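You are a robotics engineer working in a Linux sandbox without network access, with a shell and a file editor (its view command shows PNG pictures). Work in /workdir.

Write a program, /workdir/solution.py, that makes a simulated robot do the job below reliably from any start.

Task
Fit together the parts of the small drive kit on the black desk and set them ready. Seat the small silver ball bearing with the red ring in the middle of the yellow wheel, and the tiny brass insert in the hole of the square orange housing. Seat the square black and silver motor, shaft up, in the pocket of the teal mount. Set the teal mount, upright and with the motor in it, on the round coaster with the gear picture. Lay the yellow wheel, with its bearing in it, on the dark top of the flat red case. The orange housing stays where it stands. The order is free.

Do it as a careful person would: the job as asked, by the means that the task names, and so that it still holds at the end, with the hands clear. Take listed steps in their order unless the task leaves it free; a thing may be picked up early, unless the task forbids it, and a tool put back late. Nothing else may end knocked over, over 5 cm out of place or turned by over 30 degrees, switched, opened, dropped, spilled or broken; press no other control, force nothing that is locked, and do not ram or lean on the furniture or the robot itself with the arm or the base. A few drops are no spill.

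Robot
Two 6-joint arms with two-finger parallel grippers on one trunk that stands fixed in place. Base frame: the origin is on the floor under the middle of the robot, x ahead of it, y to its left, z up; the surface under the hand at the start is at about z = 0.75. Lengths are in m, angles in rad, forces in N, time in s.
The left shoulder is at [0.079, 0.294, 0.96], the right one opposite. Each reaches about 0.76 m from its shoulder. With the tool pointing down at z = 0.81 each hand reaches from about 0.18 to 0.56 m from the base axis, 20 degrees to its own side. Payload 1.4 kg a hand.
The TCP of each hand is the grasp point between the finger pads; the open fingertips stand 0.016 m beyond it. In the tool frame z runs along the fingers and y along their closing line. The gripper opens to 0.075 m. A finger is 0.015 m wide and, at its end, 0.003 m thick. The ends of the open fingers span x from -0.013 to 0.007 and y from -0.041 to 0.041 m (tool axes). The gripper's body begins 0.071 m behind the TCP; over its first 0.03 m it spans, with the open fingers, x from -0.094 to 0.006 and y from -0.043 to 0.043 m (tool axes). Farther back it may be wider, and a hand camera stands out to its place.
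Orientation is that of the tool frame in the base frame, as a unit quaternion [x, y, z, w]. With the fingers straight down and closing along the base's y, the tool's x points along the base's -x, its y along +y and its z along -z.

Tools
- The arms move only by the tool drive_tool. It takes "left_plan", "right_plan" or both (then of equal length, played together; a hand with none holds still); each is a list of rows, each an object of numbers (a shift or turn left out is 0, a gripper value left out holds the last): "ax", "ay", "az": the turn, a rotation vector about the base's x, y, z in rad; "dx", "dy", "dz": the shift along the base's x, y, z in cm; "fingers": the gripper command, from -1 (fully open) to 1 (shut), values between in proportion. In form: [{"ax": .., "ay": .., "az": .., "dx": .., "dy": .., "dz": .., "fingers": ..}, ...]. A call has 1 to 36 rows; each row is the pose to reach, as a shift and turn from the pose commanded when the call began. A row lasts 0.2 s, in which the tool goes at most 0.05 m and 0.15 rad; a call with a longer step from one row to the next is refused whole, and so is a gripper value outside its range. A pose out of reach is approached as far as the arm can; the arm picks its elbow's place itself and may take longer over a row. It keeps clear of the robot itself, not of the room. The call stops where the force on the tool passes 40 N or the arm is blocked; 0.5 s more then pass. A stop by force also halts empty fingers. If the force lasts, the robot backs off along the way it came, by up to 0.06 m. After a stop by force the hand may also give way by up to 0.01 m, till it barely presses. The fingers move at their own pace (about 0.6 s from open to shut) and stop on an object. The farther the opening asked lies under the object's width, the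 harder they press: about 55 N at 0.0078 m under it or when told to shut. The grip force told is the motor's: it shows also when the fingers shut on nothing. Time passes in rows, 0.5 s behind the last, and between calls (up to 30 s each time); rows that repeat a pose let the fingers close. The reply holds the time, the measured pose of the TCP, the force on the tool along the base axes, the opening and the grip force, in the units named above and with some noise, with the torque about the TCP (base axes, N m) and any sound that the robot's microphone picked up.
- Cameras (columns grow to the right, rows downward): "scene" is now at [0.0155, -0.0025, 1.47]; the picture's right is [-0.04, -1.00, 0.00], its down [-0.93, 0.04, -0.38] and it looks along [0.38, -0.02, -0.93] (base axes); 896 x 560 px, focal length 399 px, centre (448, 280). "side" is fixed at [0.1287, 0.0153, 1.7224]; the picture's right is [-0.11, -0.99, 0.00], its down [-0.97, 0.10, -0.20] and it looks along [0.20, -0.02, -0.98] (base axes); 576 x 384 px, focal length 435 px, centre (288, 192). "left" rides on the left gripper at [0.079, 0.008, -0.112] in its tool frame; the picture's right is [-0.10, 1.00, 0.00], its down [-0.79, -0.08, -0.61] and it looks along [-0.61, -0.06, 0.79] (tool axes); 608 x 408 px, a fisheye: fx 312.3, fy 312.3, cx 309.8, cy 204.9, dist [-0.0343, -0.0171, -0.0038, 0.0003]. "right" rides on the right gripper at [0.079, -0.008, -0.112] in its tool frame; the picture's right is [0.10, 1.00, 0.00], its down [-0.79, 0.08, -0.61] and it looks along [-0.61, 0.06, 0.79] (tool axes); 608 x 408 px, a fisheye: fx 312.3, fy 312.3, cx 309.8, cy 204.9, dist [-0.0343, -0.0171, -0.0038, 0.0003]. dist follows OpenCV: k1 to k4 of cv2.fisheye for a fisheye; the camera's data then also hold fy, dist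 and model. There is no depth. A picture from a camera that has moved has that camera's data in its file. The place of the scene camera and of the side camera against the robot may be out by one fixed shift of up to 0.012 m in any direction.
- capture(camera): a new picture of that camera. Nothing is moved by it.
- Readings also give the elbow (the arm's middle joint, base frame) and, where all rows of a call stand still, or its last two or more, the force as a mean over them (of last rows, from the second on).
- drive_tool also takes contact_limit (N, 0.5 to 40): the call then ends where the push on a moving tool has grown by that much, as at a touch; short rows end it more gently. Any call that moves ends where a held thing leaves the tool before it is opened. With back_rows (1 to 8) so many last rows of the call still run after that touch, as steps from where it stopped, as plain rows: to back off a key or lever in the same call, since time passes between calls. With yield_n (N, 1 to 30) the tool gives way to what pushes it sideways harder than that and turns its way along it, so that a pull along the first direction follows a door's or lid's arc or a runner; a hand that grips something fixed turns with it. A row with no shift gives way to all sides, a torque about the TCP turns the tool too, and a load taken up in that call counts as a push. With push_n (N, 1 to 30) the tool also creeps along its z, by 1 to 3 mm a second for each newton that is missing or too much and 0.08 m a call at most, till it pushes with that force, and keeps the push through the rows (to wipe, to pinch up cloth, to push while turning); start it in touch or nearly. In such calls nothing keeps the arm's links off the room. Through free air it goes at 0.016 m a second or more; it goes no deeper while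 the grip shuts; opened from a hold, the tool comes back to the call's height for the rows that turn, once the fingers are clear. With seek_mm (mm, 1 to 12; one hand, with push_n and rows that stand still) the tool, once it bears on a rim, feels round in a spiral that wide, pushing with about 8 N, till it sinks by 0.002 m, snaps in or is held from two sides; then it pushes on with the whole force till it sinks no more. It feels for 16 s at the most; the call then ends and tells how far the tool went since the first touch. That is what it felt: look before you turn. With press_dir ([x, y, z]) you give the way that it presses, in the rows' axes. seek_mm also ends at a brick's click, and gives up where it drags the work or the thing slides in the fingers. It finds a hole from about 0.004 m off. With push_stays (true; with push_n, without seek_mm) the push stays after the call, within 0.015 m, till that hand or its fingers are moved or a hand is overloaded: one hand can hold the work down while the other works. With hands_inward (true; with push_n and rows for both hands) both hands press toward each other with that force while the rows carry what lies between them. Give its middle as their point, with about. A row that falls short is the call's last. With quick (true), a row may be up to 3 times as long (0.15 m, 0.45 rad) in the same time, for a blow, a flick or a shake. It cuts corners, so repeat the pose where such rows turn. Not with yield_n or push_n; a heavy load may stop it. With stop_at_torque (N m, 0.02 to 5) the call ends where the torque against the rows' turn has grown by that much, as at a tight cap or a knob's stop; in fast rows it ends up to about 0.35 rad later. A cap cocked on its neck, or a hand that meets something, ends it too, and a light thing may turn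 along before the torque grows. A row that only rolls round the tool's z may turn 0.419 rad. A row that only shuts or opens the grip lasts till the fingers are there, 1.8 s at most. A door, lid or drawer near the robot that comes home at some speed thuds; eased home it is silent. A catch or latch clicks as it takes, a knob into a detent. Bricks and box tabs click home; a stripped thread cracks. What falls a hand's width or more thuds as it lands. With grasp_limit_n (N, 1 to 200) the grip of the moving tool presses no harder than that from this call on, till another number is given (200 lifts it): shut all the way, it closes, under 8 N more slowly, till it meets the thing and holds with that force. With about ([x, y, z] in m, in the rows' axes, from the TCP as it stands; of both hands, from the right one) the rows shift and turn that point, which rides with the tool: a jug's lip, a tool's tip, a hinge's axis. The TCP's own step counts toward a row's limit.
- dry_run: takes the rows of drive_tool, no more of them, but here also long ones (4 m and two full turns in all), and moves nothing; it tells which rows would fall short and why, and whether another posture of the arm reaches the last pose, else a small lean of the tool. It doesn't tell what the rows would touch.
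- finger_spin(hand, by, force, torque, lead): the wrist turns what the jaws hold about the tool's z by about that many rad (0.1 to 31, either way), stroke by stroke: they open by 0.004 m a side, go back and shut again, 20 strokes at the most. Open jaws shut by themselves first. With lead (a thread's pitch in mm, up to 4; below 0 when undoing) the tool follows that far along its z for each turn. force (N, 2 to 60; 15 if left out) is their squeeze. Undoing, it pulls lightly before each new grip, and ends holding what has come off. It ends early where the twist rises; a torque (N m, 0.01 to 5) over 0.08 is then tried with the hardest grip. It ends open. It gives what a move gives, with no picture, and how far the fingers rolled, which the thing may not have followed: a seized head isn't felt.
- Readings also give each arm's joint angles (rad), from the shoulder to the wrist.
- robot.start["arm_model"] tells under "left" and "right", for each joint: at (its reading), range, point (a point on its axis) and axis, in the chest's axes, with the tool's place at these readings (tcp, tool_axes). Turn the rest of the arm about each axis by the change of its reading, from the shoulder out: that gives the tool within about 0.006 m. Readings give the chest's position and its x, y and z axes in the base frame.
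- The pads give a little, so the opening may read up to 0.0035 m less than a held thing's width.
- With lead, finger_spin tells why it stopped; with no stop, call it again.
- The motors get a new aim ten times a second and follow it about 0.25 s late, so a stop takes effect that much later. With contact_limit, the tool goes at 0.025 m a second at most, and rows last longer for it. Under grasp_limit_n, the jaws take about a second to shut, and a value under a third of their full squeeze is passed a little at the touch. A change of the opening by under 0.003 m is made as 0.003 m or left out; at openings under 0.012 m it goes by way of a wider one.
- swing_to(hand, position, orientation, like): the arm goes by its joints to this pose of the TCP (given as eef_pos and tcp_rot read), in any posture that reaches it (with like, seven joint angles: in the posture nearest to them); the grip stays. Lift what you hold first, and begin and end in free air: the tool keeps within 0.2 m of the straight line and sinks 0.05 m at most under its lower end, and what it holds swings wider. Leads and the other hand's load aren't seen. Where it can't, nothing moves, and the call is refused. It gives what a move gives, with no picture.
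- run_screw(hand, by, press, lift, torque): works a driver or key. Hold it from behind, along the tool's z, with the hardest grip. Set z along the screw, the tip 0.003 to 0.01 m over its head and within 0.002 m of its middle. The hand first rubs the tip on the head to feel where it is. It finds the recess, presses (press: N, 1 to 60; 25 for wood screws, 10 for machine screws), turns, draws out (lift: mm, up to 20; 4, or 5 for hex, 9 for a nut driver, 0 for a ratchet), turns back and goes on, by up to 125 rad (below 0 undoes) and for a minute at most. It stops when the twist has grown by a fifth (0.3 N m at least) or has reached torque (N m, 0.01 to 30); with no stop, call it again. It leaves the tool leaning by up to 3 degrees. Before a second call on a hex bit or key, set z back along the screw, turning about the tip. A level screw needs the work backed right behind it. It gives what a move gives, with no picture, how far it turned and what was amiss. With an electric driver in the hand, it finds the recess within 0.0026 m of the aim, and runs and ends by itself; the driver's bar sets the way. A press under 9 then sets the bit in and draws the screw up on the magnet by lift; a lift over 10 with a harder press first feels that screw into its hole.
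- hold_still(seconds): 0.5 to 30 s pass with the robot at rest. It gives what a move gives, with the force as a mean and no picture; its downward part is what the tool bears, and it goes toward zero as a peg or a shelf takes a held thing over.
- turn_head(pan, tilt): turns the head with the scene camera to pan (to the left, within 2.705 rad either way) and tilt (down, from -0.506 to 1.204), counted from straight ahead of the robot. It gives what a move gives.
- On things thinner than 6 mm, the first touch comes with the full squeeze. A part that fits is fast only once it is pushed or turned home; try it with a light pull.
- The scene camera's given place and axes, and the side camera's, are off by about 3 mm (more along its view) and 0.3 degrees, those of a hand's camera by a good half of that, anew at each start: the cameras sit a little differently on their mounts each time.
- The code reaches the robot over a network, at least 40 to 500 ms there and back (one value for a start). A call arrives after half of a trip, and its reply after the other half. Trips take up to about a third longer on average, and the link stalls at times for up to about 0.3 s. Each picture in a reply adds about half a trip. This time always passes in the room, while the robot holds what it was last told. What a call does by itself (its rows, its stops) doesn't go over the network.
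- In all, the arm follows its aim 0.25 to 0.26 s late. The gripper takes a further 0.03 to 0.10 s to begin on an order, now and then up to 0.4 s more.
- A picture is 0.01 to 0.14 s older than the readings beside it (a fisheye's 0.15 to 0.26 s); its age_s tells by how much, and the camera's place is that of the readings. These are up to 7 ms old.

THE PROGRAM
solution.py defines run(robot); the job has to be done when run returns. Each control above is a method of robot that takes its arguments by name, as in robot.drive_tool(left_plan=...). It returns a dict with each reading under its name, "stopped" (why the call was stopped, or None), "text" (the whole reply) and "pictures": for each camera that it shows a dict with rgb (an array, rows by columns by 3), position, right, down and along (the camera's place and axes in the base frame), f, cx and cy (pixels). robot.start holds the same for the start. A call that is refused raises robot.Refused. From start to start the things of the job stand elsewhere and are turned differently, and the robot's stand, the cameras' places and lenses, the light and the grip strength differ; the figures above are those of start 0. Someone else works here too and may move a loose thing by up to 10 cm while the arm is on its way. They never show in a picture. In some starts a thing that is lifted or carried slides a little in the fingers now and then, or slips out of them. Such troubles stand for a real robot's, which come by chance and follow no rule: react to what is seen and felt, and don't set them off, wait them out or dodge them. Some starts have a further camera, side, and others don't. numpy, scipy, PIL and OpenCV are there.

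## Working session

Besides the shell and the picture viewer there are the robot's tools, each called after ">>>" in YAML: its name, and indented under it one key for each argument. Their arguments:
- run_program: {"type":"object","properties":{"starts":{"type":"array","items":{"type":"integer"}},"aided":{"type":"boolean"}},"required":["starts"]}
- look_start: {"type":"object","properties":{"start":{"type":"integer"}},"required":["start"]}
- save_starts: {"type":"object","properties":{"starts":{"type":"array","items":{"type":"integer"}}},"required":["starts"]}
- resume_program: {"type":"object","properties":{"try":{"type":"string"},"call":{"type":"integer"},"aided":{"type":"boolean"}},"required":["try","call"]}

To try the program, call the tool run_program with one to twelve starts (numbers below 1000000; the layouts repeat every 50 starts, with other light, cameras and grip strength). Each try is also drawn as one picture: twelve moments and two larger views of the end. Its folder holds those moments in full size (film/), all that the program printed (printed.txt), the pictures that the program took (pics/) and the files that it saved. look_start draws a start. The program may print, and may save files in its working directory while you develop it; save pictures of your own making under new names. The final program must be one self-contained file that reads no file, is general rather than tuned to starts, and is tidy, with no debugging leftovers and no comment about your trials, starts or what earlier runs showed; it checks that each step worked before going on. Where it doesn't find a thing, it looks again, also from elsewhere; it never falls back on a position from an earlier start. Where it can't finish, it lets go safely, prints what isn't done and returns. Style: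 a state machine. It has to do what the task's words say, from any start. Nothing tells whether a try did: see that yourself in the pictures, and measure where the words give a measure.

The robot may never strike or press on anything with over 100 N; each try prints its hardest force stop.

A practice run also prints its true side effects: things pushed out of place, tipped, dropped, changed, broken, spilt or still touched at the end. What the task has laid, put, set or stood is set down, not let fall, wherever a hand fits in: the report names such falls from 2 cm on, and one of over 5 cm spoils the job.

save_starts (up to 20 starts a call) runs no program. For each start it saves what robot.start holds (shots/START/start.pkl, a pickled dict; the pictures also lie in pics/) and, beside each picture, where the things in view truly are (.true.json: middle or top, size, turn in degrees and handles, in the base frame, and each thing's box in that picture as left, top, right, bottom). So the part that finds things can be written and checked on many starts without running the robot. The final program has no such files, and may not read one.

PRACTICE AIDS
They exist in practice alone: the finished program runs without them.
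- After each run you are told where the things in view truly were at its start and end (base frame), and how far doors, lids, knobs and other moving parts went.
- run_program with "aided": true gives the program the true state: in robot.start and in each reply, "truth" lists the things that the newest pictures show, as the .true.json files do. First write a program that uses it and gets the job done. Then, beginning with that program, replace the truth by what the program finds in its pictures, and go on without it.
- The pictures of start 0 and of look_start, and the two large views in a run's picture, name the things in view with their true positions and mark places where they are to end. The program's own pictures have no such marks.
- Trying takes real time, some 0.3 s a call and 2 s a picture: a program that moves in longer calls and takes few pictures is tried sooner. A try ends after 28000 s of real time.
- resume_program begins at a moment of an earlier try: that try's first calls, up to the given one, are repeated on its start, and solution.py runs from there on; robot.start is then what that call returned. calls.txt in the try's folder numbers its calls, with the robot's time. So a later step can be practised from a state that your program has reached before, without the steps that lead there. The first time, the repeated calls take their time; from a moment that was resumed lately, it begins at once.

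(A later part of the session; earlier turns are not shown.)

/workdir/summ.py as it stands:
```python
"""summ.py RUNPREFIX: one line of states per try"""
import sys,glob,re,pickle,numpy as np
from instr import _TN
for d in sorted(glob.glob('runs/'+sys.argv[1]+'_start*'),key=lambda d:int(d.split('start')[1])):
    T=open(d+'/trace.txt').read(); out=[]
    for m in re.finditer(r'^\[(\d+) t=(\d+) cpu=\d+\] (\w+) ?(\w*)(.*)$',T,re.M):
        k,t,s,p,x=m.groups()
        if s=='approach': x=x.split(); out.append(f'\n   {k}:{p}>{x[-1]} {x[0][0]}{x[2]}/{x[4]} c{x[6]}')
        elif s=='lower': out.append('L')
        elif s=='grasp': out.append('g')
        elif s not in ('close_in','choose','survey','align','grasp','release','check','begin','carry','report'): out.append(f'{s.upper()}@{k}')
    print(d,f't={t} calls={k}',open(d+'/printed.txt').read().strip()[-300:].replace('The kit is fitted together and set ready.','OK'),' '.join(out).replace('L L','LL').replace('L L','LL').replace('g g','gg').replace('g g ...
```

>>> run_program:
  starts: [50,53,56,57,58,59,63,66,67,80,84,89]
  aided: true

```text
start 50: the program ran to its end; ended at 298 s after 234 calls; force stops 0; side effects: none; picture: runs/026_start50/film.png
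truly, at the start (base frame, m): ball bearing middle [0.307, 0.181, 0.753], turned -134.0 degrees; idler wheel middle [0.394, 0.058, 0.758], turned -68.0 degrees; threaded insert middle [0.384, -0.027, 0.754], turned 162.0 degrees; sensor housing middle [0.429, 0.165, 0.762], turned -29.0 degrees; stepper motor middle [0.264, -0.134, 0.78], turned -129.0 degrees; motor mount middle [0.402, -0.131, 0.762], turned -97.0 degrees; coaster middle [0.5, -0.02, 0.754], turned 0.0 degrees; memory card case middle [0.54, 0.12, 0.76], turned 102.0 degrees; mouse mat middle [0.432, 0.42, 0.751], turned -48.0 degrees; computer mouse middle [0.47, 0.46, 0.771], turned -40.0 degrees; marker pen middle [0.678, 0.077, 0.845], turned 0.0 degrees; marker pen middle [0.678, 0.043, 0.835], turned 0.0 degrees; moon lamp middle [0.685, -0.135, 0.893], turned -60.0 degrees; marker pen middle [0.712, 0.077, 0.85], turned 0.0 degrees; upright monitor power button middle [0.72, 0.208, 0.809], slid to -0.0 (shut 0.0, open 0.002); pen cup middle [0.695, 0.06, 0.802], turned 0.0 degrees
truly, at the end (base frame, m): ball bearing middle [0.543, 0.119, 0.786], turned 123.0 degrees; idler wheel middle [0.542, 0.12, 0.778], turned -156.0 degrees; threaded insert middle [0.425, 0.167, 0.774], turned -137.0 degrees; sensor housing middle [0.425, 0.166, 0.762], turned -29.0 degrees; stepper motor middle [0.501, -0.02, 0.793], turned 120.0 degrees; motor mount middle [0.499, -0.02, 0.77], turned -150.0 degrees; coaster middle [0.5, -0.02, 0.754], turned 0.0 degrees; memory card case middle [0.54, 0.12, 0.76], turned 102.0 degrees; mouse mat middle [0.432, 0.42, 0.751], turned -48.0 degrees; computer mouse middle [0.47, 0.46, 0.771], turned -40.0 degrees; small printer print head middle [0.51, -0.505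, 0.778], slid to 0.0 (shut -0.135, open 0.005); keyboard enter key middle [0.242, 0.708, 0.772], slid to -0.0 (shut 0.0, open 0.002); small printer arm middle [0.531, -0.51, 0.777], slid to -0.0003 (shut -0.112, open 0.08); keyboard escape key middle [0.268, 0.738, 0.772], slid to -0.0 (shut 0.0, open 0.002); wide monitor power button middle [0.597, 0.571, 0.924], slid to -0.0 (shut 0.0, open 0.002); round sign middle [0.45, -0.435, 0.626], turned -90.0 degrees
truly, parts that move: upright monitor power button slides from 0 (shut) to 2 (open) mm: -0 at the start, -0 to -0 on the way, -0 at the end; keyboard enter key slides from 0 (shut) to 2 (open) mm: -0 at the start, -0 to -0 on the way, -0 at the end; wide monitor power button slides from 0 (shut) to 2 (open) mm: -0 at the start, -0 to -0 on the way, -0 at the end; small printer print head slides from -135 (shut) to 5 (open) mm: 0 at the start, 0 to 0 on the way, 0 at the end; small printer arm slides from -112 (shut) to 80 (open) mm: -0.3 at the start, -0.3 to -0.3 on the way, -0.3 at the end; keyboard escape key slides from 0 (shut) to 2 (open) mm: -0 at the start, -0 to -0 on the way, -0 at the end; moon lamp power button slides from 0 (shut) to 2 (open) mm: -0 at the start, -0 to -0 on the way, -0 at the end; small printer bed slides from -10 (shut) to 120 (open) mm: -0 at the start, -0 to -0 on the way, -0 at the end
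The kit is fitted together and set ready.

start 53: the program ran to its end; ended at 256 s after 185 calls; force stops 0; side effects: none; picture: runs/026_start53/film.png
truly, at the start (base frame, m): ball bearing middle [0.398, 0.228, 0.753], turned -125.0 degrees; idler wheel middle [0.265, 0.12, 0.758], turned -179.0 degrees; threaded insert middle [0.412, 0.072, 0.754], turned 157.0 degrees; sensor housing middle [0.344, 0.12, 0.762], turned 73.0 degrees; stepper motor middle [0.348, -0.175, 0.78], turned -79.0 degrees; motor mount middle [0.304, -0.016, 0.762], turned 172.0 degrees; coaster middle [0.45, -0.041, 0.754], turned 68.0 degrees; memory card case middle [0.539, 0.186, 0.76], turned -170.0 degrees; mouse mat middle [0.432, 0.47, 0.751], turned -48.0 degrees; computer mouse middle [0.47, 0.51, 0.771], turned -40.0 degrees; marker pen middle [0.678, 0.127, 0.845], turned 0.0 degrees; marker pen middle [0.678, 0.093, 0.835], turned 0.0 degrees; marker pen middle [0.712, 0.127, 0.85], turned 0.0 degrees; pen cup middle [0.695, 0.11, 0.802], turned 0.0 degrees; moon lamp middle [0.685, -0.085, 0.893], turned -60.0 degrees; marker pen middle [0.712, 0.093, 0.84], turned 0.0 degrees
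truly, at the end (base frame, m): ball bearing middle [0.54, 0.186, 0.786], turned 161.0 degrees; idler wheel middle [0.541, 0.186, 0.778], turned 138.0 degrees; threaded insert middle [0.344, 0.12, 0.774], turned 156.0 degrees; sensor housing middle [0.344, 0.12, 0.762], turned 73.0 degrees; stepper motor middle [0.45, -0.041, 0.793], turned -15.0 degrees; motor mount middle [0.45, -0.042, 0.77], turned 165.0 degrees; coaster middle [0.45, -0.041, 0.754], turned 68.0 degrees; memory card case middle [0.539, 0.186, 0.76], turned -170.0 degrees; mouse mat middle [0.432, 0.47, 0.751], turned -48.0 degrees; computer mouse middle [0.47, 0.51, 0.771], turned -40.0 degrees; small printer print head middle [0.51, -0.455, 0.778], slid to 0.0 (shut -0.135, open 0.005); small printer arm middle [0.531, -0.46, 0.777], slid to -0.0003 (shut -0.112, open 0.08); wide monitor power button middle [0.597, 0.621, 0.924], slid to -0.0 (shut 0.0, open 0.002); round sign middle [0.45, -0.385, 0.626], turned -90.0 degrees; small printer bed middle [0.454, -0.385, 0.619], slid to -0.0 (shut -0.01, open 0.12); small printer start button middle [0.41, -0.498, 0.604], slid to -0.0 (shut 0.0, open 0.002)
truly, parts that move: wide monitor power button slides from 0 (shut) to 2 (open) mm: -0 at the start, -0 to -0 on the way, -0 at the end; small printer print head slides from -135 (shut) to 5 (open) mm: 0 at the start, 0 to 0 on the way, 0 at the end; small printer arm slides from -112 (shut) to 80 (open) mm: -0.3 at the start, -0.3 to -0.3 on the way, -0.3 at the end; small printer bed slides from -10 (shut) to 120 (open) mm: -0 at the start, -0 to -0 on the way, -0 at the end; small printer start button slides from 0 (shut) to 2 (open) mm: -0 at the start, -0 to -0 on the way, -0 at the end;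 moon lamp power button slides from 0 (shut) to 2 (open) mm: -0 at the start, -0 to -0 on the way, -0 at the end; keyboard enter key slides from 0 (shut) to 2 (open) mm: -0 at the start, -0 to -0 on the way, -0 at the end; upright monitor power button slides from 0 (shut) to 2 (open) mm: -0 at the start, -0 to -0 on the way, -0 at the end
The kit is fitted together and set ready.

start 56: the program ran to its end; ended at 283 s after 191 calls; force stops 0; side effects: none; picture: runs/026_start56/film.png
truly, at the start (base frame, m): ball bearing middle [0.429, 0.172, 0.753], turned 110.0 degrees; idler wheel middle [0.295, 0.176, 0.758], turned -106.0 degrees; threaded insert middle [0.37, 0.093, 0.754], turned 73.0 degrees; sensor housing middle [0.293, 0.075, 0.762], turned -137.0 degrees; stepper motor middle [0.282, -0.188, 0.78], turned 147.0 degrees; motor mount middle [0.289, -0.078, 0.762], turned -101.0 degrees; coaster middle [0.42, -0.056, 0.754], turned 54.0 degrees; memory card case middle [0.535, 0.133, 0.76], turned 51.0 degrees; mouse mat middle [0.432, 0.42, 0.751], turned -48.0 degrees; keyboard enter key middle [0.242, 0.708, 0.772], slid to -0.0 (shut 0.0, open 0.002); computer mouse middle [0.47, 0.46, 0.771], turned -40.0 degrees; keyboard escape key middle [0.268, 0.738, 0.772], slid to -0.0 (shut 0.0, open 0.002); moon lamp power button middle [0.638, -0.162, 0.806], slid to -0.0 (shut 0.0, open 0.002); moon lamp middle [0.685, -0.135, 0.893], turned -60.0 degrees; wide monitor power button middle [0.597, 0.571, 0.924], slid to -0.0 (shut 0.0, open 0.002); keyboard middle [0.172, 0.76, 0.762], turned -41.0 degrees
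truly, at the end (base frame, m): ball bearing middle [0.536, 0.133, 0.786], turned -142.0 degrees; idler wheel middle [0.535, 0.133, 0.778], turned -1.0 degrees; threaded insert middle [0.292, 0.075, 0.774], turned 58.0 degrees; sensor housing middle [0.293, 0.075, 0.762], turned -137.0 degrees; stepper motor middle [0.42, -0.056, 0.793], turned 120.0 degrees; motor mount middle [0.421, -0.056, 0.77], turned -151.0 degrees; coaster middle [0.42, -0.056, 0.754], turned 54.0 degrees; memory card case middle [0.535, 0.133, 0.76], turned 51.0 degrees; mouse mat middle [0.432, 0.42, 0.751], turned -48.0 degrees; computer mouse middle [0.47, 0.46, 0.771], turned -40.0 degrees; small printer print head middle [0.51, -0.505, 0.778], slid to 0.0 (shut -0.135, open 0.005); keyboard enter key middle [0.242, 0.708, 0.772], slid to -0.0 (shut 0.0, open 0.002); small printer arm middle [0.531, -0.51, 0.777], slid to -0.0003 (shut -0.112, open 0.08); wide monitor power button middle [0.597, 0.571, 0.924], slid to -0.0 (shut 0.0, open 0.002); keyboard escape key middle [0.268, 0.738, 0.772], slid to -0.0 (shut 0.0, open 0.002); round sign middle [0.45, -0.435, 0.626], turned -90.0 degrees
truly, parts that move: keyboard enter key slides from 0 (shut) to 2 (open) mm: -0 at the start, -0 to -0 on the way, -0 at the end; keyboard escape key slides from 0 (shut) to 2 (open) mm: -0 at the start, -0 to -0 on the way, -0 at the end; moon lamp power button slides from 0 (shut) to 2 (open) mm: -0 at the start, -0 to -0 on the way, -0 at the end; wide monitor power button slides from 0 (shut) to 2 (open) mm: -0 at the start, -0 to -0 on the way, -0 at the end; small printer print head slides from -135 (shut) to 5 (open) mm: 0 at the start, 0 to 0 on the way, 0 at the end; small printer arm slides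 from -112 (shut) to 80 (open) mm: -0.3 at the start, -0.3 to -0.3 on the way, -0.3 at the end; upright monitor power button slides from 0 (shut) to 2 (open) mm: -0 at the start, -0 to -0 on the way, -0 at the end; small printer bed slides from -10 (shut) to 120 (open) mm: -0 at the start, -0 to -0 on the way, -0 at the end
The kit is fitted together and set ready.

start 57: the program ran to its end; ended at 265 s after 189 calls; force stops 0; side effects: none; picture: runs/026_start57/film.png
truly, at the start (base frame, m): ball bearing middle [0.44, 0.181, 0.753], turned -153.0 degrees; idler wheel middle [0.266, 0.22, 0.758], turned 145.0 degrees; sensor housing middle [0.284, 0.13, 0.762], turned -113.0 degrees; stepper motor middle [0.406, -0.13, 0.78], turned 6.0 degrees; motor mount middle [0.294, -0.103, 0.762], turned -101.0 degrees; coaster middle [0.437, 0.023, 0.754], turned -92.0 degrees; memory card case middle [0.539, 0.162, 0.76], turned 166.0 degrees; mouse mat middle [0.432, 0.47, 0.751], turned -48.0 degrees; computer mouse middle [0.47, 0.51, 0.771], turned -40.0 degrees; marker pen middle [0.678, 0.127, 0.845], turned 0.0 degrees; marker pen middle [0.678, 0.093, 0.835], turned 0.0 degrees; moon lamp middle [0.685, -0.085, 0.893], turned -60.0 degrees; marker pen middle [0.712, 0.127, 0.85], turned 0.0 degrees; upright monitor power button middle [0.72, 0.258, 0.809], slid to -0.0 (shut 0.0, open 0.002); pen cup middle [0.695, 0.11, 0.802], turned 0.0 degrees; marker pen middle [0.712, 0.093, 0.84], turned 0.0 degrees
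truly, at the end (base frame, m): ball bearing middle [0.542, 0.161, 0.786], turned -62.0 degrees; idler wheel middle [0.541, 0.161, 0.778], turned -94.0 degrees; threaded insert middle [0.284, 0.131, 0.774], turned -100.0 degrees; sensor housing middle [0.285, 0.132, 0.762], turned -113.0 degrees; stepper motor middle [0.437, 0.024, 0.793], turned -166.0 degrees; motor mount middle [0.437, 0.024, 0.77], turned 14.0 degrees; coaster middle [0.437, 0.023, 0.754], turned -92.0 degrees; memory card case middle [0.539, 0.162, 0.76], turned 166.0 degrees; mouse mat middle [0.432, 0.47, 0.751], turned -48.0 degrees; computer mouse middle [0.47, 0.51, 0.771], turned -40.0 degrees; small printer print head middle [0.51, -0.455, 0.778], slid to 0.0 (shut -0.135, open 0.005); small printer arm middle [0.531, -0.46, 0.777], slid to -0.0003 (shut -0.112, open 0.08); wide monitor power button middle [0.597, 0.621, 0.924], slid to -0.0 (shut 0.0, open 0.002); round sign middle [0.45, -0.385, 0.626], turned -90.0 degrees; small printer start button middle [0.41, -0.498, 0.604], slid to -0.0 (shut 0.0, open 0.002); small printer bed middle [0.454, -0.385, 0.619], slid to -0.0 (shut -0.01, open 0.12)
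truly, parts that move: upright monitor power button slides from 0 (shut) to 2 (open) mm: -0 at the start, -0 to -0 on the way, -0 at the end; keyboard enter key slides from 0 (shut) to 2 (open) mm: -0 at the start, -0 to -0 on the way, -0 at the end; wide monitor power button slides from 0 (shut) to 2 (open) mm: -0 at the start, -0 to -0 on the way, -0 at the end; small printer print head slides from -135 (shut) to 5 (open) mm: 0 at the start, 0 to 0 on the way, 0 at the end; small printer arm slides from -112 (shut) to 80 (open) mm: -0.3 at the start, -0.3 to -0.3 on the way, -0.3 at the end; small printer start button slides from 0 (shut) to 2 (open) mm: -0 at the start, -0 to -0 on the way, -0 at the end; small printer bed slides from -10 (shut) to 120 (open) mm: -0 at the start, -0 to -0 on the way, -0 at the end; moon lamp power button slides from 0 (shut) to 2 (open) mm: -0 at the start, -0 to -0 on the way, -0 at the end
The kit is fitted together and set ready.

start 58: the program ran to its end; ended at 312 s after 222 calls; force stops 0; side effects: none; picture: runs/026_start58/film.png
truly, at the start (base frame, m): ball bearing middle [0.385, 0.139, 0.753], turned 179.0 degrees; idler wheel middle [0.352, 0.219, 0.758], turned -87.0 degrees; threaded insert middle [0.376, 0.172, 0.754], turned -120.0 degrees; sensor housing middle [0.322, 0.095, 0.762], turned 54.0 degrees; stepper motor middle [0.36, -0.148, 0.78], turned -73.0 degrees; motor mount middle [0.375, -0.001, 0.762], turned -148.0 degrees; coaster middle [0.5, 0.03, 0.754], turned 0.0 degrees; memory card case middle [0.539, 0.171, 0.76], turned -172.0 degrees; mouse mat middle [0.432, 0.47, 0.751], turned -48.0 degrees; computer mouse middle [0.47, 0.51, 0.771], turned -40.0 degrees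; marker pen middle [0.678, 0.127, 0.845], turned 0.0 degrees; marker pen middle [0.678, 0.093, 0.835], turned 0.0 degrees; marker pen middle [0.712, 0.127, 0.85], turned 0.0 degrees; moon lamp middle [0.685, -0.085, 0.893], turned -60.0 degrees; pen cup middle [0.695, 0.11, 0.802], turned 0.0 degrees; upright monitor power button middle [0.72, 0.258, 0.809], slid to -0.0 (shut 0.0, open 0.002)
truly, at the end (base frame, m): ball bearing middle [0.539, 0.169, 0.786], turned 89.0 degrees; idler wheel middle [0.539, 0.17, 0.778], turned 168.0 degrees; threaded insert middle [0.323, 0.094, 0.775], turned -116.0 degrees; sensor housing middle [0.322, 0.095, 0.762], turned 53.0 degrees; stepper motor middle [0.505, 0.029, 0.793], turned 45.0 degrees; motor mount middle [0.506, 0.027, 0.77], turned 45.0 degrees; coaster middle [0.5, 0.03, 0.754], turned 0.0 degrees; memory card case middle [0.539, 0.171, 0.76], turned -172.0 degrees; mouse mat middle [0.432, 0.47, 0.751], turned -48.0 degrees; computer mouse middle [0.47, 0.51, 0.771], turned -40.0 degrees; small printer print head middle [0.51, -0.455, 0.778], slid to 0.0 (shut -0.135, open 0.005); small printer arm middle [0.531, -0.46, 0.777], slid to -0.0003 (shut -0.112, open 0.08); keyboard enter key middle [0.242, 0.758, 0.772], slid to -0.0 (shut 0.0, open 0.002); wide monitor power button middle [0.597, 0.621, 0.924], slid to -0.0 (shut 0.0, open 0.002); round sign middle [0.45, -0.385, 0.626], turned -90.0 degrees; small printer bed middle [0.454, -0.385, 0.619], slid to -0.0 (shut -0.01, open 0.12)
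truly, parts that move: upright monitor power button slides from 0 (shut) to 2 (open) mm: -0 at the start, -0 to -0 on the way, -0 at the end; wide monitor power button slides from 0 (shut) to 2 (open) mm: -0 at the start, -0 to -0 on the way, -0 at the end; small printer print head slides from -135 (shut) to 5 (open) mm: 0 at the start, 0 to 0 on the way, 0 at the end; small printer arm slides from -112 (shut) to 80 (open) mm: -0.3 at the start, -0.3 to -0.3 on the way, -0.3 at the end; small printer start button slides from 0 (shut) to 2 (open) mm: -0 at the start, -0 to -0 on the way, -0 at the end; small printer bed slides from -10 (shut) to 120 (open) mm: -0 at the start, -0 to -0 on the way, -0 at the end; keyboard enter key slides from 0 (shut) to 2 (open) mm: -0 at the start, -0 to -0 on the way, -0 at the end; moon lamp power button slides from 0 (shut) to 2 (open) mm: -0 at the start, -0 to -0 on the way, -0 at the end
Not done: the insert is not in the housing.

start 59: the program ran to its end; ended at 307 s after 182 calls; force stops 0; side effects: none; picture: runs/026_start59/film.png
truly, at the start (base frame, m): ball bearing middle [0.414, 0.175, 0.753], turned -73.0 degrees; idler wheel middle [0.269, 0.083, 0.758], turned 0.0 degrees; threaded insert middle [0.381, 0.135, 0.754], turned 110.0 degrees; sensor housing middle [0.383, 0.084, 0.762], turned 85.0 degrees; stepper motor middle [0.365, -0.211, 0.78], turned 46.0 degrees; motor mount middle [0.327, -0.088, 0.762], turned -47.0 degrees; coaster middle [0.464, -0.082, 0.754], turned 171.0 degrees; memory card case middle [0.517, 0.152, 0.76], turned 11.0 degrees; mouse mat middle [0.432, 0.42, 0.751], turned -48.0 degrees; computer mouse middle [0.47, 0.46, 0.771], turned -40.0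 degrees; keyboard enter key middle [0.242, 0.708, 0.772], slid to -0.0 (shut 0.0, open 0.002); keyboard escape key middle [0.268, 0.738, 0.772], slid to -0.0 (shut 0.0, open 0.002); wide monitor power button middle [0.597, 0.571, 0.924], slid to -0.0 (shut 0.0, open 0.002); moon lamp power button middle [0.638, -0.162, 0.806], slid to -0.0 (shut 0.0, open 0.002); moon lamp middle [0.685, -0.135, 0.893], turned -60.0 degrees; keyboard middle [0.172, 0.76, 0.762], turned -41.0 degrees
truly, at the end (base frame, m): ball bearing middle [0.516, 0.153, 0.786], turned -135.0 degrees; idler wheel middle [0.516, 0.153, 0.778], turned -30.0 degrees; threaded insert middle [0.382, 0.083, 0.774], turned 5.0 degrees; sensor housing middle [0.383, 0.084, 0.762], turned 85.0 degrees; stepper motor middle [0.464, -0.083, 0.793], turned 119.0 degrees; motor mount middle [0.465, -0.083, 0.77], turned 30.0 degrees; coaster middle [0.464, -0.082, 0.754], turned 171.0 degrees; memory card case middle [0.517, 0.152, 0.76], turned 11.0 degrees; mouse mat middle [0.432, 0.42, 0.751], turned -48.0 degrees; computer mouse middle [0.47, 0.46, 0.771], turned -40.0 degrees; small printer print head middle [0.51, -0.505, 0.778], slid to 0.0 (shut -0.135, open 0.005); small printer arm middle [0.531, -0.51, 0.777], slid to -0.0003 (shut -0.112, open 0.08); keyboard enter key middle [0.242, 0.708, 0.772], slid to -0.0 (shut 0.0, open 0.002); wide monitor power button middle [0.597, 0.571, 0.924], slid to -0.0 (shut 0.0, open 0.002); keyboard escape key middle [0.268, 0.738, 0.772], slid to -0.0 (shut 0.0, open 0.002); round sign middle [0.45, -0.435, 0.626], turned -90.0 degrees
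truly, parts that move: keyboard enter key slides from 0 (shut) to 2 (open) mm: -0 at the start, -0 to -0 on the way, -0 at the end; keyboard escape key slides from 0 (shut) to 2 (open) mm: -0 at the start, -0 to -0 on the way, -0 at the end; wide monitor power button slides from 0 (shut) to 2 (open) mm: -0 at the start, -0 to -0 on the way, -0 at the end; moon lamp power button slides from 0 (shut) to 2 (open) mm: -0 at the start, -0 to -0 on the way, -0 at the end; small printer print head slides from -135 (shut) to 5 (open) mm: 0 at the start, 0 to 0 on the way, 0 at the end; small printer arm slides from -112 (shut) to 80 (open) mm: -0.3 at the start, -0.3 to -0.3 on the way, -0.3 at the end; upright monitor power button slides from 0 (shut) to 2 (open) mm: -0 at the start, -0 to -0 on the way, -0 at the end; small printer bed slides from -10 (shut) to 120 (open) mm: -0 at the start, -0 to -0 on the way, -0 at the end
The kit is fitted together and set ready.

start 63: the program ran to its end; ended at 393 s after 219 calls; force stops 0; side effects: none; picture: runs/026_start63/film.png
truly, at the start (base frame, m): ball bearing middle [0.325, 0.197, 0.753], turned 15.0 degrees; idler wheel middle [0.37, 0.127, 0.758], turned 138.0 degrees; threaded insert middle [0.451, 0.17, 0.754], turned 180.0 degrees; sensor housing middle [0.275, 0.125, 0.762], turned -27.0 degrees; stepper motor middle [0.272, -0.175, 0.78], turned 122.0 degrees; motor mount middle [0.274, 0.009, 0.762], turned 115.0 degrees; coaster middle [0.433, 0.011, 0.754], turned 58.0 degrees; memory card case middle [0.537, 0.193, 0.76], turned 172.0 degrees; mouse mat middle [0.432, 0.47, 0.751], turned -48.0 degrees; computer mouse middle [0.47, 0.51, 0.771], turned -40.0 degrees; marker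 pen middle [0.678, 0.127, 0.845], turned 0.0 degrees; moon lamp middle [0.685, -0.085, 0.893], turned -60.0 degrees; marker pen middle [0.678, 0.093, 0.835], turned 0.0 degrees; marker pen middle [0.712, 0.127, 0.85], turned 0.0 degrees; marker pen middle [0.712, 0.093, 0.84], turned 0.0 degrees; pen cup middle [0.695, 0.11, 0.802], turned 0.0 degrees
truly, at the end (base frame, m): ball bearing middle [0.539, 0.196, 0.786], turned -39.0 degrees; idler wheel middle [0.539, 0.196, 0.778], turned 93.0 degrees; threaded insert middle [0.274, 0.126, 0.774], turned 120.0 degrees; sensor housing middle [0.275, 0.125, 0.762], turned -27.0 degrees; stepper motor middle [0.434, 0.015, 0.793], turned 179.0 degrees; motor mount middle [0.433, 0.014, 0.77], turned 90.0 degrees; coaster middle [0.433, 0.011, 0.754], turned 58.0 degrees; memory card case middle [0.538, 0.196, 0.76], turned 170.0 degrees; mouse mat middle [0.432, 0.47, 0.751], turned -48.0 degrees; computer mouse middle [0.47, 0.51, 0.771], turned -40.0 degrees; small printer print head middle [0.51, -0.455, 0.778], slid to 0.0 (shut -0.135, open 0.005); small printer arm middle [0.531, -0.46, 0.777], slid to -0.0003 (shut -0.112, open 0.08); round sign middle [0.45, -0.385, 0.626], turned -90.0 degrees; keyboard enter key middle [0.242, 0.758, 0.772], slid to -0.0 (shut 0.0, open 0.002); wide monitor power button middle [0.597, 0.621, 0.924], slid to -0.0 (shut 0.0, open 0.002); small printer bed middle [0.454, -0.385, 0.619], slid to -0.0 (shut -0.01, open 0.12)
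truly, parts that move: keyboard enter key slides from 0 (shut) to 2 (open) mm: -0 at the start, -0 to -0 on the way, -0 at the end; wide monitor power button slides from 0 (shut) to 2 (open) mm: -0 at the start, -0 to -0 on the way, -0 at the end; keyboard escape key slides from 0 (shut) to 2 (open) mm: -0 at the start, -0 to -0 on the way, -0 at the end; small printer print head slides from -135 (shut) to 5 (open) mm: 0 at the start, 0 to 0 on the way, 0 at the end; small printer arm slides from -112 (shut) to 80 (open) mm: -0.3 at the start, -0.3 to -0.3 on the way, -0.3 at the end; small printer bed slides from -10 (shut) to 120 (open) mm: -0 at the start, -0 to -0 on the way, -0 at the end; moon lamp power button slides from 0 (shut) to 2 (open) mm: -0 at the start, -0 to -0 on the way, -0 at the end; small printer start button slides from 0 (shut) to 2 (open) mm: -0 at the start, -0 to -0 on the way, -0 at the end
The kit is fitted together and set ready.

start 66: the program ran to its end; ended at 302 s after 186 calls; force stops 0; side effects: none; picture: runs/026_start66/film.png
truly, at the start (base frame, m): ball bearing middle [0.376, 0.058, 0.753], turned -18.0 degrees; idler wheel middle [0.317, 0.154, 0.758], turned -176.0 degrees; threaded insert middle [0.387, 0.185, 0.754], turned -8.0 degrees; sensor housing middle [0.299, 0.058, 0.762], turned -114.0 degrees; stepper motor middle [0.26, -0.186, 0.78], turned 118.0 degrees; motor mount middle [0.353, -0.043, 0.762], turned 52.0 degrees; coaster middle [0.5, -0.02, 0.754], turned 0.0 degrees; memory card case middle [0.544, 0.143, 0.76], turned -154.0 degrees; moon lamp power button middle [0.638, -0.162, 0.806], slid to -0.0 (shut 0.0, open 0.002); moon lamp middle [0.685, -0.135, 0.893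], turned -60.0 degrees; mouse mat middle [0.432, 0.42, 0.751], turned -48.0 degrees; marker pen middle [0.678, 0.043, 0.835], turned 0.0 degrees; marker pen middle [0.678, 0.077, 0.845], turned 0.0 degrees; computer mouse middle [0.47, 0.46, 0.771], turned -40.0 degrees; marker pen middle [0.712, 0.043, 0.84], turned 0.0 degrees; pen cup middle [0.695, 0.06, 0.802], turned 0.0 degrees
truly, at the end (base frame, m): ball bearing middle [0.545, 0.144, 0.786], turned 118.0 degrees; idler wheel middle [0.545, 0.143, 0.778], turned -40.0 degrees; threaded insert middle [0.298, 0.058, 0.774], turned -40.0 degrees; sensor housing middle [0.299, 0.058, 0.762], turned -114.0 degrees; stepper motor middle [0.502, -0.019, 0.793], turned -149.0 degrees; motor mount middle [0.501, -0.02, 0.77], turned 31.0 degrees; coaster middle [0.5, -0.02, 0.754], turned 0.0 degrees; memory card case middle [0.544, 0.143, 0.76], turned -154.0 degrees; mouse mat middle [0.432, 0.42, 0.751], turned -48.0 degrees; computer mouse middle [0.47, 0.46, 0.771], turned -40.0 degrees; small printer print head middle [0.51, -0.505, 0.778], slid to 0.0 (shut -0.135, open 0.005); keyboard enter key middle [0.242, 0.708, 0.772], slid to -0.0 (shut 0.0, open 0.002); small printer arm middle [0.531, -0.51, 0.777], slid to -0.0003 (shut -0.112, open 0.08); keyboard escape key middle [0.268, 0.738, 0.772], slid to -0.0 (shut 0.0, open 0.002); wide monitor power button middle [0.597, 0.571, 0.924], slid to -0.0 (shut 0.0, open 0.002); round sign middle [0.45, -0.435, 0.626], turned -90.0 degrees
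truly, parts that move: moon lamp power button slides from 0 (shut) to 2 (open) mm: -0 at the start, -0 to -0 on the way, -0 at the end; keyboard enter key slides from 0 (shut) to 2 (open) mm: -0 at the start, -0 to -0 on the way, -0 at the end; keyboard escape key slides from 0 (shut) to 2 (open) mm: -0 at the start, -0 to -0 on the way, -0 at the end; wide monitor power button slides from 0 (shut) to 2 (open) mm: -0 at the start, -0 to -0 on the way, -0 at the end; small printer print head slides from -135 (shut) to 5 (open) mm: 0 at the start, 0 to 0 on the way, 0 at the end; small printer arm slides from -112 (shut) to 80 (open) mm: -0.3 at the start, -0.3 to -0.3 on the way, -0.3 at the end; small printer bed slides from -10 (shut) to 120 (open) mm: -0 at the start, -0 to -0 on the way, -0 at the end; upright monitor power button slides from 0 (shut) to 2 (open) mm: -0 at the start, -0 to -0 on the way, -0 at the end
The kit is fitted together and set ready.

start 67: the program ran to its end; ended at 294 s after 180 calls; force stops 0; side effects: none; picture: runs/026_start67/film.png
truly, at the start (base frame, m): ball bearing middle [0.387, 0.235, 0.753], turned -123.0 degrees; idler wheel middle [0.323, 0.187, 0.758], turned 9.0 degrees; threaded insert middle [0.371, 0.186, 0.754], turned -73.0 degrees; sensor housing middle [0.304, 0.093, 0.762], turned -78.0 degrees; stepper motor middle [0.363, -0.163, 0.78], turned -161.0 degrees; motor mount middle [0.286, -0.003, 0.762], turned -40.0 degrees; coaster middle [0.45, -0.008, 0.754], turned 104.0 degrees; memory card case middle [0.529, 0.184, 0.76], turned 146.0 degrees; mouse mat middle [0.432, 0.47, 0.751], turned -48.0 degrees; computer mouse middle [0.47, 0.51, 0.771], turned -40.0 degrees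; marker pen middle [0.678, 0.127, 0.845], turned 0.0 degrees; moon lamp middle [0.685, -0.085, 0.893], turned -60.0 degrees; marker pen middle [0.678, 0.093, 0.835], turned 0.0 degrees; marker pen middle [0.712, 0.127, 0.85], turned 0.0 degrees
truly, at the end (base frame, m): ball bearing middle [0.531, 0.181, 0.786], turned 163.0 degrees; idler wheel middle [0.532, 0.182, 0.778], turned -20.0 degrees; threaded insert middle [0.304, 0.095, 0.774], turned -89.0 degrees; sensor housing middle [0.305, 0.094, 0.762], turned -78.0 degrees; stepper motor middle [0.454, -0.008, 0.793], turned 150.0 degrees; motor mount middle [0.454, -0.008, 0.77], turned -120.0 degrees; coaster middle [0.45, -0.008, 0.754], turned 104.0 degrees; memory card case middle [0.529, 0.184, 0.76], turned 146.0 degrees; mouse mat middle [0.432, 0.47, 0.751], turned -48.0 degrees; computer mouse middle [0.47, 0.51, 0.771], turned -40.0 degrees; small printer print head middle [0.51, -0.455, 0.778], slid to 0.0 (shut -0.135, open 0.005); small printer arm middle [0.531, -0.46, 0.777], slid to -0.0003 (shut -0.112, open 0.08); wide monitor power button middle [0.597, 0.621, 0.924], slid to -0.0 (shut 0.0, open 0.002); round sign middle [0.45, -0.385, 0.626], turned -90.0 degrees; small printer start button middle [0.41, -0.498, 0.604], slid to -0.0 (shut 0.0, open 0.002); small printer bed middle [0.454, -0.385, 0.619], slid to -0.0 (shut -0.01, open 0.12)
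truly, parts that move: keyboard enter key slides from 0 (shut) to 2 (open) mm: -0 at the start, -0 to -0 on the way, -0 at the end; wide monitor power button slides from 0 (shut) to 2 (open) mm: -0 at the start, -0 to -0 on the way, -0 at the end; keyboard escape key slides from 0 (shut) to 2 (open) mm: -0 at the start, -0 to -0 on the way, -0 at the end; small printer print head slides from -135 (shut) to 5 (open) mm: 0 at the start, 0 to 0 on the way, 0 at the end; small printer arm slides from -112 (shut) to 80 (open) mm: -0.3 at the start, -0.3 to -0.3 on the way, -0.3 at the end; small printer start button slides from 0 (shut) to 2 (open) mm: -0 at the start, -0 to -0 on the way, -0 at the end; small printer bed slides from -10 (shut) to 120 (open) mm: -0 at the start, -0 to -0 on the way, -0 at the end; moon lamp power button slides from 0 (shut) to 2 (open) mm: -0 at the start, -0 to -0 on the way, -0 at the end
The kit is fitted together and set ready.

start 80: the program ran to its end; ended at 280 s after 210 calls; force stops 0; side effects: desk coaster was pushed out of place; picture: runs/026_start80/film.png
truly, at the start (base frame, m): ball bearing middle [0.406, 0.131, 0.753], turned -146.0 degrees; idler wheel middle [0.279, 0.108, 0.758], turned 12.0 degrees; threaded insert middle [0.384, 0.018, 0.754], turned -154.0 degrees; sensor housing middle [0.294, 0.032, 0.762], turned -62.0 degrees; stepper motor middle [0.37, -0.265, 0.78], turned 92.0 degrees; motor mount middle [0.313, -0.15, 0.762], turned -148.0 degrees; coaster middle [0.446, -0.111, 0.754], turned -160.0 degrees; memory card case middle [0.544, 0.064, 0.76], turned 106.0 degrees; mouse mat middle [0.432, 0.37, 0.751], turned -48.0 degrees; computer mouse middle [0.47, 0.41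, 0.771], turned -40.0 degrees; keyboard enter key middle [0.242, 0.658, 0.772], slid to -0.0 (shut 0.0, open 0.002); keyboard escape key middle [0.268, 0.688, 0.772], slid to -0.0 (shut 0.0, open 0.002); wide monitor power button middle [0.597, 0.521, 0.924], slid to -0.0 (shut 0.0, open 0.002); keyboard middle [0.172, 0.71, 0.762], turned -41.0 degrees; moon lamp middle [0.685, -0.185, 0.893], turned -60.0 degrees; keyboard space key middle [0.1, 0.719, 0.772], slid to -0.0 (shut 0.0, open 0.002)
truly, at the end (base frame, m): ball bearing middle [0.545, 0.064, 0.786], turned -146.0 degrees; idler wheel middle [0.545, 0.063, 0.778], turned 27.0 degrees; threaded insert middle [0.296, 0.032, 0.774], turned 175.0 degrees; sensor housing middle [0.296, 0.033, 0.762], turned -62.0 degrees; stepper motor middle [0.51, -0.08, 0.793], turned 120.0 degrees; motor mount middle [0.508, -0.08, 0.77], turned -150.0 degrees; coaster middle [0.507, -0.079, 0.754], turned -151.0 degrees; memory card case middle [0.544, 0.064, 0.76], turned 106.0 degrees; mouse mat middle [0.432, 0.37, 0.751], turned -48.0 degrees; computer mouse middle [0.47, 0.41, 0.771], turned -40.0 degrees; keyboard enter key middle [0.242, 0.658, 0.772], slid to -0.0 (shut 0.0, open 0.002); keyboard escape key middle [0.268, 0.688, 0.772], slid to -0.0 (shut 0.0, open 0.002); small printer print head middle [0.51, -0.555, 0.778], slid to 0.0 (shut -0.135, open 0.005); wide monitor power button middle [0.597, 0.521, 0.924], slid to -0.0 (shut 0.0, open 0.002); keyboard middle [0.172, 0.71, 0.762], turned -41.0 degrees; small printer arm middle [0.531, -0.56, 0.777], slid to -0.0003 (shut -0.112, open 0.08)
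truly, parts that move: keyboard enter key slides from 0 (shut) to 2 (open) mm: -0 at the start, -0 to -0 on the way, -0 at the end; keyboard escape key slides from 0 (shut) to 2 (open) mm: -0 at the start, -0 to -0 on the way, -0 at the end; wide monitor power button slides from 0 (shut) to 2 (open) mm: -0 at the start, -0 to -0 on the way, -0 at the end; keyboard space key slides from 0 (shut) to 2 (open) mm: -0 at the start, -0 to -0 on the way, -0 at the end; small printer print head slides from -135 (shut) to 5 (open) mm: 0 at the start, 0 to 0 on the way, 0 at the end; small printer arm slides from -112 (shut) to 80 (open) mm: -0.3 at the start, -0.3 to -0.3 on the way, -0.3 at the end; upright monitor power button slides from 0 (shut) to 2 (open) mm: -0 at the start, -0 to -0 on the way, -0 at the end; moon lamp power button slides from 0 (shut) to 2 (open) mm: -0 at the start, -0 to -0 on the way, -0 at the end
The kit is fitted together and set ready.

start 84: the program ran to its end; ended at 512 s after 314 calls; force stops 0; side effects: none; picture: runs/026_start84/film.png
truly, at the start (base frame, m): ball bearing middle [0.363, 0.071, 0.753], turned 107.0 degrees; idler wheel middle [0.272, 0.123, 0.758], turned -37.0 degrees; sensor housing middle [0.315, 0.002, 0.762], turned -86.0 degrees; stepper motor middle [0.289, -0.261, 0.78], turned 174.0 degrees; motor mount middle [0.283, -0.153, 0.762], turned 68.0 degrees; coaster middle [0.425, -0.143, 0.754], turned -5.0 degrees; memory card case middle [0.546, 0.053, 0.76], turned -6.0 degrees; moon lamp middle [0.685, -0.185, 0.893], turned -60.0 degrees; moon lamp power button middle [0.638, -0.212, 0.806], slid to -0.0 (shut 0.0, open 0.002); mouse mat middle [0.432, 0.37, 0.751], turned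 -48.0 degrees; marker pen middle [0.678, -0.007, 0.835], turned 0.0 degrees; marker pen middle [0.678, 0.027, 0.845], turned 0.0 degrees
truly, at the end (base frame, m): ball bearing middle [0.548, 0.052, 0.786], turned 153.0 degrees; idler wheel middle [0.548, 0.053, 0.778], turned 26.0 degrees; threaded insert middle [0.317, -0.001, 0.774], turned -114.0 degrees; sensor housing middle [0.317, -0.001, 0.762], turned -85.0 degrees; stepper motor middle [0.425, -0.145, 0.793], turned -165.0 degrees; motor mount middle [0.425, -0.144, 0.77], turned 15.0 degrees; coaster middle [0.425, -0.143, 0.754], turned -5.0 degrees; memory card case middle [0.546, 0.053, 0.76], turned -6.0 degrees; mouse mat middle [0.432, 0.37, 0.751], turned -48.0 degrees; computer mouse middle [0.47, 0.41, 0.771], turned -40.0 degrees; keyboard enter key middle [0.242, 0.658, 0.772], slid to -0.0 (shut 0.0, open 0.002); keyboard escape key middle [0.268, 0.688, 0.772], slid to -0.0 (shut 0.0, open 0.002); small printer print head middle [0.51, -0.555, 0.778], slid to 0.0 (shut -0.135, open 0.005); wide monitor power button middle [0.597, 0.521, 0.924], slid to -0.0 (shut 0.0, open 0.002); keyboard middle [0.172, 0.71, 0.762], turned -41.0 degrees; small printer arm middle [0.531, -0.56, 0.777], slid to -0.0003 (shut -0.112, open 0.08)
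truly, parts that move: moon lamp power button slides from 0 (shut) to 2 (open) mm: -0 at the start, -0 to -0 on the way, -0 at the end; keyboard enter key slides from 0 (shut) to 2 (open) mm: -0 at the start, -0 to -0 on the way, -0 at the end; keyboard escape key slides from 0 (shut) to 2 (open) mm: -0 at the start, -0 to -0 on the way, -0 at the end; wide monitor power button slides from 0 (shut) to 2 (open) mm: -0 at the start, -0 to -0 on the way, -0 at the end; small printer print head slides from -135 (shut) to 5 (open) mm: 0 at the start, 0 to 0 on the way, 0 at the end; small printer arm slides from -112 (shut) to 80 (open) mm: -0.3 at the start, -0.3 to -0.3 on the way, -0.3 at the end; upright monitor power button slides from 0 (shut) to 2 (open) mm: -0 at the start, -0 to -0 on the way, -0 at the end; small printer bed slides from -10 (shut) to 120 (open) mm: -0 at the start, -0 to -0 on the way, -0 at the end
The kit is fitted together and set ready.

start 89: the program ran to its end; ended at 295 s after 171 calls; force stops 0; side effects: none; picture: runs/026_start89/film.png
truly, at the start (base frame, m): ball bearing middle [0.44, 0.106, 0.753], turned -165.0 degrees; idler wheel middle [0.263, 0.154, 0.758], turned 9.0 degrees; sensor housing middle [0.353, 0.128, 0.762], turned -27.0 degrees; stepper motor middle [0.318, -0.169, 0.78], turned 136.0 degrees; motor mount middle [0.308, -0.056, 0.762], turned -132.0 degrees; coaster middle [0.454, -0.07, 0.754], turned -25.0 degrees; memory card case middle [0.547, 0.101, 0.76], turned -177.0 degrees; mouse mat middle [0.432, 0.42, 0.751], turned -48.0 degrees; computer mouse middle [0.47, 0.46, 0.771], turned -40.0 degrees; moon lamp middle [0.685, -0.135, 0.893], turned -60.0 degrees; marker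 pen middle [0.678, 0.077, 0.845], turned 0.0 degrees
truly, at the end (base frame, m): ball bearing middle [0.549, 0.101, 0.786], turned -59.0 degrees; idler wheel middle [0.547, 0.101, 0.778], turned 145.0 degrees; threaded insert middle [0.353, 0.127, 0.774], turned -130.0 degrees; sensor housing middle [0.353, 0.128, 0.762], turned -27.0 degrees; stepper motor middle [0.455, -0.073, 0.793], turned 180.0 degrees; motor mount middle [0.455, -0.072, 0.77], turned -90.0 degrees; coaster middle [0.454, -0.07, 0.754], turned -25.0 degrees; memory card case middle [0.547, 0.101, 0.76], turned -177.0 degrees; mouse mat middle [0.432, 0.42, 0.751], turned -48.0 degrees; computer mouse middle [0.47, 0.46, 0.771], turned -40.0 degrees; small printer print head middle [0.51, -0.505, 0.778], slid to 0.0 (shut -0.135, open 0.005); keyboard enter key middle [0.242, 0.708, 0.772], slid to -0.0 (shut 0.0, open 0.002); small printer arm middle [0.531, -0.51, 0.777], slid to -0.0003 (shut -0.112, open 0.08); keyboard escape key middle [0.268, 0.738, 0.772], slid to -0.0 (shut 0.0, open 0.002); wide monitor power button middle [0.597, 0.571, 0.924], slid to -0.0 (shut 0.0, open 0.002); keyboard middle [0.172, 0.76, 0.762], turned -41.0 degrees
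truly, parts that move: keyboard enter key slides from 0 (shut) to 2 (open) mm: -0 at the start, -0 to -0 on the way, -0 at the end; keyboard escape key slides from 0 (shut) to 2 (open) mm: -0 at the start, -0 to -0 on the way, -0 at the end; wide monitor power button slides from 0 (shut) to 2 (open) mm: -0 at the start, -0 to -0 on the way, -0 at the end; keyboard space key slides from 0 (shut) to 2 (open) mm: -0 at the start, -0 to -0 on the way, -0 at the end; small printer print head slides from -135 (shut) to 5 (open) mm: 0 at the start, 0 to 0 on the way, 0 at the end; small printer arm slides from -112 (shut) to 80 (open) mm: -0.3 at the start, -0.3 to -0.3 on the way, -0.3 at the end; upright monitor power button slides from 0 (shut) to 2 (open) mm: -0 at the start, -0 to -0 on the way, -0 at the end; moon lamp power button slides from 0 (shut) to 2 (open) mm: -0 at the start, -0 to -0 on the way, -0 at the end
The kit is fitted together and set ready.
```

```bash
cd /workdir; cat tv.sh; python summ.py 026 | cut -c1-330; grep -n "^\[" runs/026_start80/trace.txt | tail -32 | cut -c1-110
```

```text
#!/bin/bash
# tv.sh RUN from to : trace lines between calls
awk -v a=$2 -v b=$3 '{k=$1; gsub(/\[/,"",k); if (k ~ /^[0-9]+$/) c=k+0; if (c>=a && c<=b) print}' runs/$1/trace.txt | sed 's/ cpu=[0-9]*//; s/  */ /g' | cut -c1-${4:-190}
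runs/026_start50 t=298 calls=234 OK 
   4:insert>housing l0/-75 c0.18 gggg L SEEK_HOST@61 LLLL 
   102:bearing>wheel l0/-30 c0.17 g L 
   136:motor>mount r0/51 c0.22 g L 
   173:wheel>case l0/-45 c0.35 g L 
   204:mount>coaster r15/83 c0.58 g L
runs/026_start53 t=256 calls=185 OK 
   4:insert>housing l0/-30 c0.16 g L 
   36:bearing>wheel l0/-15 c0.17 g L 
   74:motor>mount r0/10 c0.22 g LL 
   121:wheel>case l0/-45 c0.31 g L 
   151:mount>coaster r0/352 c0.33 g L
runs/026_start56 t=282 calls=191 OK 
   4:insert>housing l0/-30 c0.16 g L 
   39:bearing>wheel l0/-15 c0.17 SEEK@44 
   50:bearing>wheel l0/-30 c0.17 g L 
   83:motor>mount r0/57 c0.22 g LL 
   129:wheel>case l0/-45 c0.28 g L 
   161:mount>coaster r0/80 c0.26 g L
runs/026_start57 t=265 calls=189 OK 
   4:insert>housing l0/75 c0.30 g L 
   44:bearing>wheel l0/-15 c0.17 g L 
   79:motor>mount r0/7 c0.22 g L 
   116:wheel>case l0/-45 c0.29 g L 
   149:mount>coaster l0/260 c0.31 g SEEK_HOST@168 L
runs/026_start58 t=312 calls=222 Not done: the insert is not in the housing. 
   4:insert>housing l0/-60 c0.18 g L 
   37:bearing>wheel l0/-30 c0.17 g L 
   71:motor>mount r0/17 c0.20 g RECOVER@86 SEEK@86 
   92:motor>mount r0/13 c0.20 g RECOVER@108 SEEK@108 
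   115:motor>mount r0/114 c0.28 g L 
   152:wheel>case l0/0 c0.28 g L 
   183:mount>coaster l0/32 c0.53 g L MAKE_WAY@222
runs/026_start59 t=306 calls=182 OK 
   4:insert>housing l0/60 c0.27 g L 
   38:bearing>wheel l0/-15 c0.17 SEEK@43 
   51:bearing>wheel l0/-30 c0.17 g L 
   83:motor>mount r0/46 c0.21 g L 
   118:wheel>case l0/-45 c0.21 g L 
   150:mount>coaster r0/313 c0.36 g L
runs/026_start63 t=392 calls=219 OK 
   4:insert>housing l0/15 c0.67 g L 
   36:bearing>wheel l0/-30 c0.17 SEEK@41 
   47:bearing>wheel l0/-15 c0.17 g LL 
   94:motor>mount r0/32 c0.24 g RECOVER@109 SEEK@109 
   115:motor>mount r0/27 c0.24 g SEEK_HOST@132 L 
   155:wheel>case l0/-45 c0.27 g L 
   187:mount>coaster l0/295 c0.30 g L
runs/026_start66 t=301 calls=186 OK 
   4:insert>housing l0/-15 c0.16 SEEK@9 
   15:insert>housing l0/-15 c0.16 g L 
   47:bearing>wheel l0/-30 c0.17 g L 
   81:motor>mount r0/298 c0.29 g L 
   121:wheel>case l0/-45 c0.39 g L 
   154:mount>coaster r15/51 c0.59 g L
runs/026_start67 t=294 calls=180 OK 
   4:insert>housing l0/-30 c0.16 g L 
   38:bearing>wheel l0/-15 c0.17 SEEK@43 
   49:bearing>wheel l0/15 c0.18 g L 
   83:motor>mount r0/19 c0.20 g L 
   120:wheel>case l0/-45 c0.22 g L 
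   150:mount>coaster l0/320 c0.34 g L
runs/026_start80 t=280 calls=210 OK 
   4:insert>housing l0/-30 c0.16 g L 
   39:bearing>wheel l0/-30 c0.16 gg L 
   80:motor>mount r0/2 c0.20 g L 
   115:wheel>case l20/-45 c0.52 g L 
   148:mount>coaster r0/32 c0.25 g RECOVER@164 SEEK@164 
   178:mount>coaster r15/29 c0.51 g L
runs/026_start84 t=511 calls=314 OK 
   4:insert>housing r0/-30 c0.22 g L 
   39:bearing>wheel l0/-30 c0.17 g LLLLLLLLLLLL PUT_DOWN@159 L 
   176:bearing>wheel l0/-30 c0.17 gg L 
   219:motor>mount r0/354 c0.22 g L 
   254:wheel>case l25/-90 c0.65 g L 
   284:mount>coaster r0/69 c0.27 g L
runs/026_start89 t=294 calls=171 OK 
   4:insert>housing l0/30 c0.19 g L 
   36:bearing>wheel l0/-15 c0.17 g L 
   71:motor>mount r0/46 c0.21 g L 
   106:wheel>case l-10/-45 c0.55 g L 
   139:mount>coaster r0/48 c0.32 g L
161:[115 t=146 cpu=12] approach wheel left tilt 20 head -45 cost 0.52 -> case
170:[123 t=157 cpu=12] close_in wheel
173:[125 t=159 cpu=12] grasp wheel
177:[128 t=163 cpu=12] carry wheel
182:[132 t=170 cpu=13] align wheel
188:[137 t=174 cpu=13] lower wheel
190:[138 t=176 cpu=13] release wheel
195:[142 t=181 cpu=13] check wheel
200:[146 t=188 cpu=14] survey wheel
203:[148 t=195 cpu=14] choose wheel
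204:[148 t=195 cpu=14] approach mount right tilt 0 head 32 cost 0.25 -> coaster
212:[155 t=204 cpu=15] close_in mount
215:[157 t=206 cpu=15] grasp mount
219:[160 t=209 cpu=15] carry mount
224:[164 t=214 cpu=15] recover mount
225:[164 t=214 cpu=15] seek mount
236:[170 t=222 cpu=16] survey mount
243:[172 t=226 cpu=17] choose mount
244:[172 t=226 cpu=17] check motor
249:[176 t=236 cpu=17] survey motor
252:[178 t=240 cpu=17] choose motor
253:[178 t=240 cpu=18] approach mount right tilt 15 head 29 cost 0.51 -> coaster
261:[185 t=249 cpu=18] close_in mount
264:[187 t=251 cpu=18] grasp mount
268:[190 t=255 cpu=18] carry mount
273:[194 t=260 cpu=19] align mount
279:[199 t=263 cpu=19] lower mount
281:[200 t=264 cpu=19] release mount
286:[204 t=270 cpu=19] check mount
291:[208 t=275 cpu=20] survey mount
294:[210 t=280 cpu=20] choose mount
295:[210 t=280 cpu=20] report mount
```

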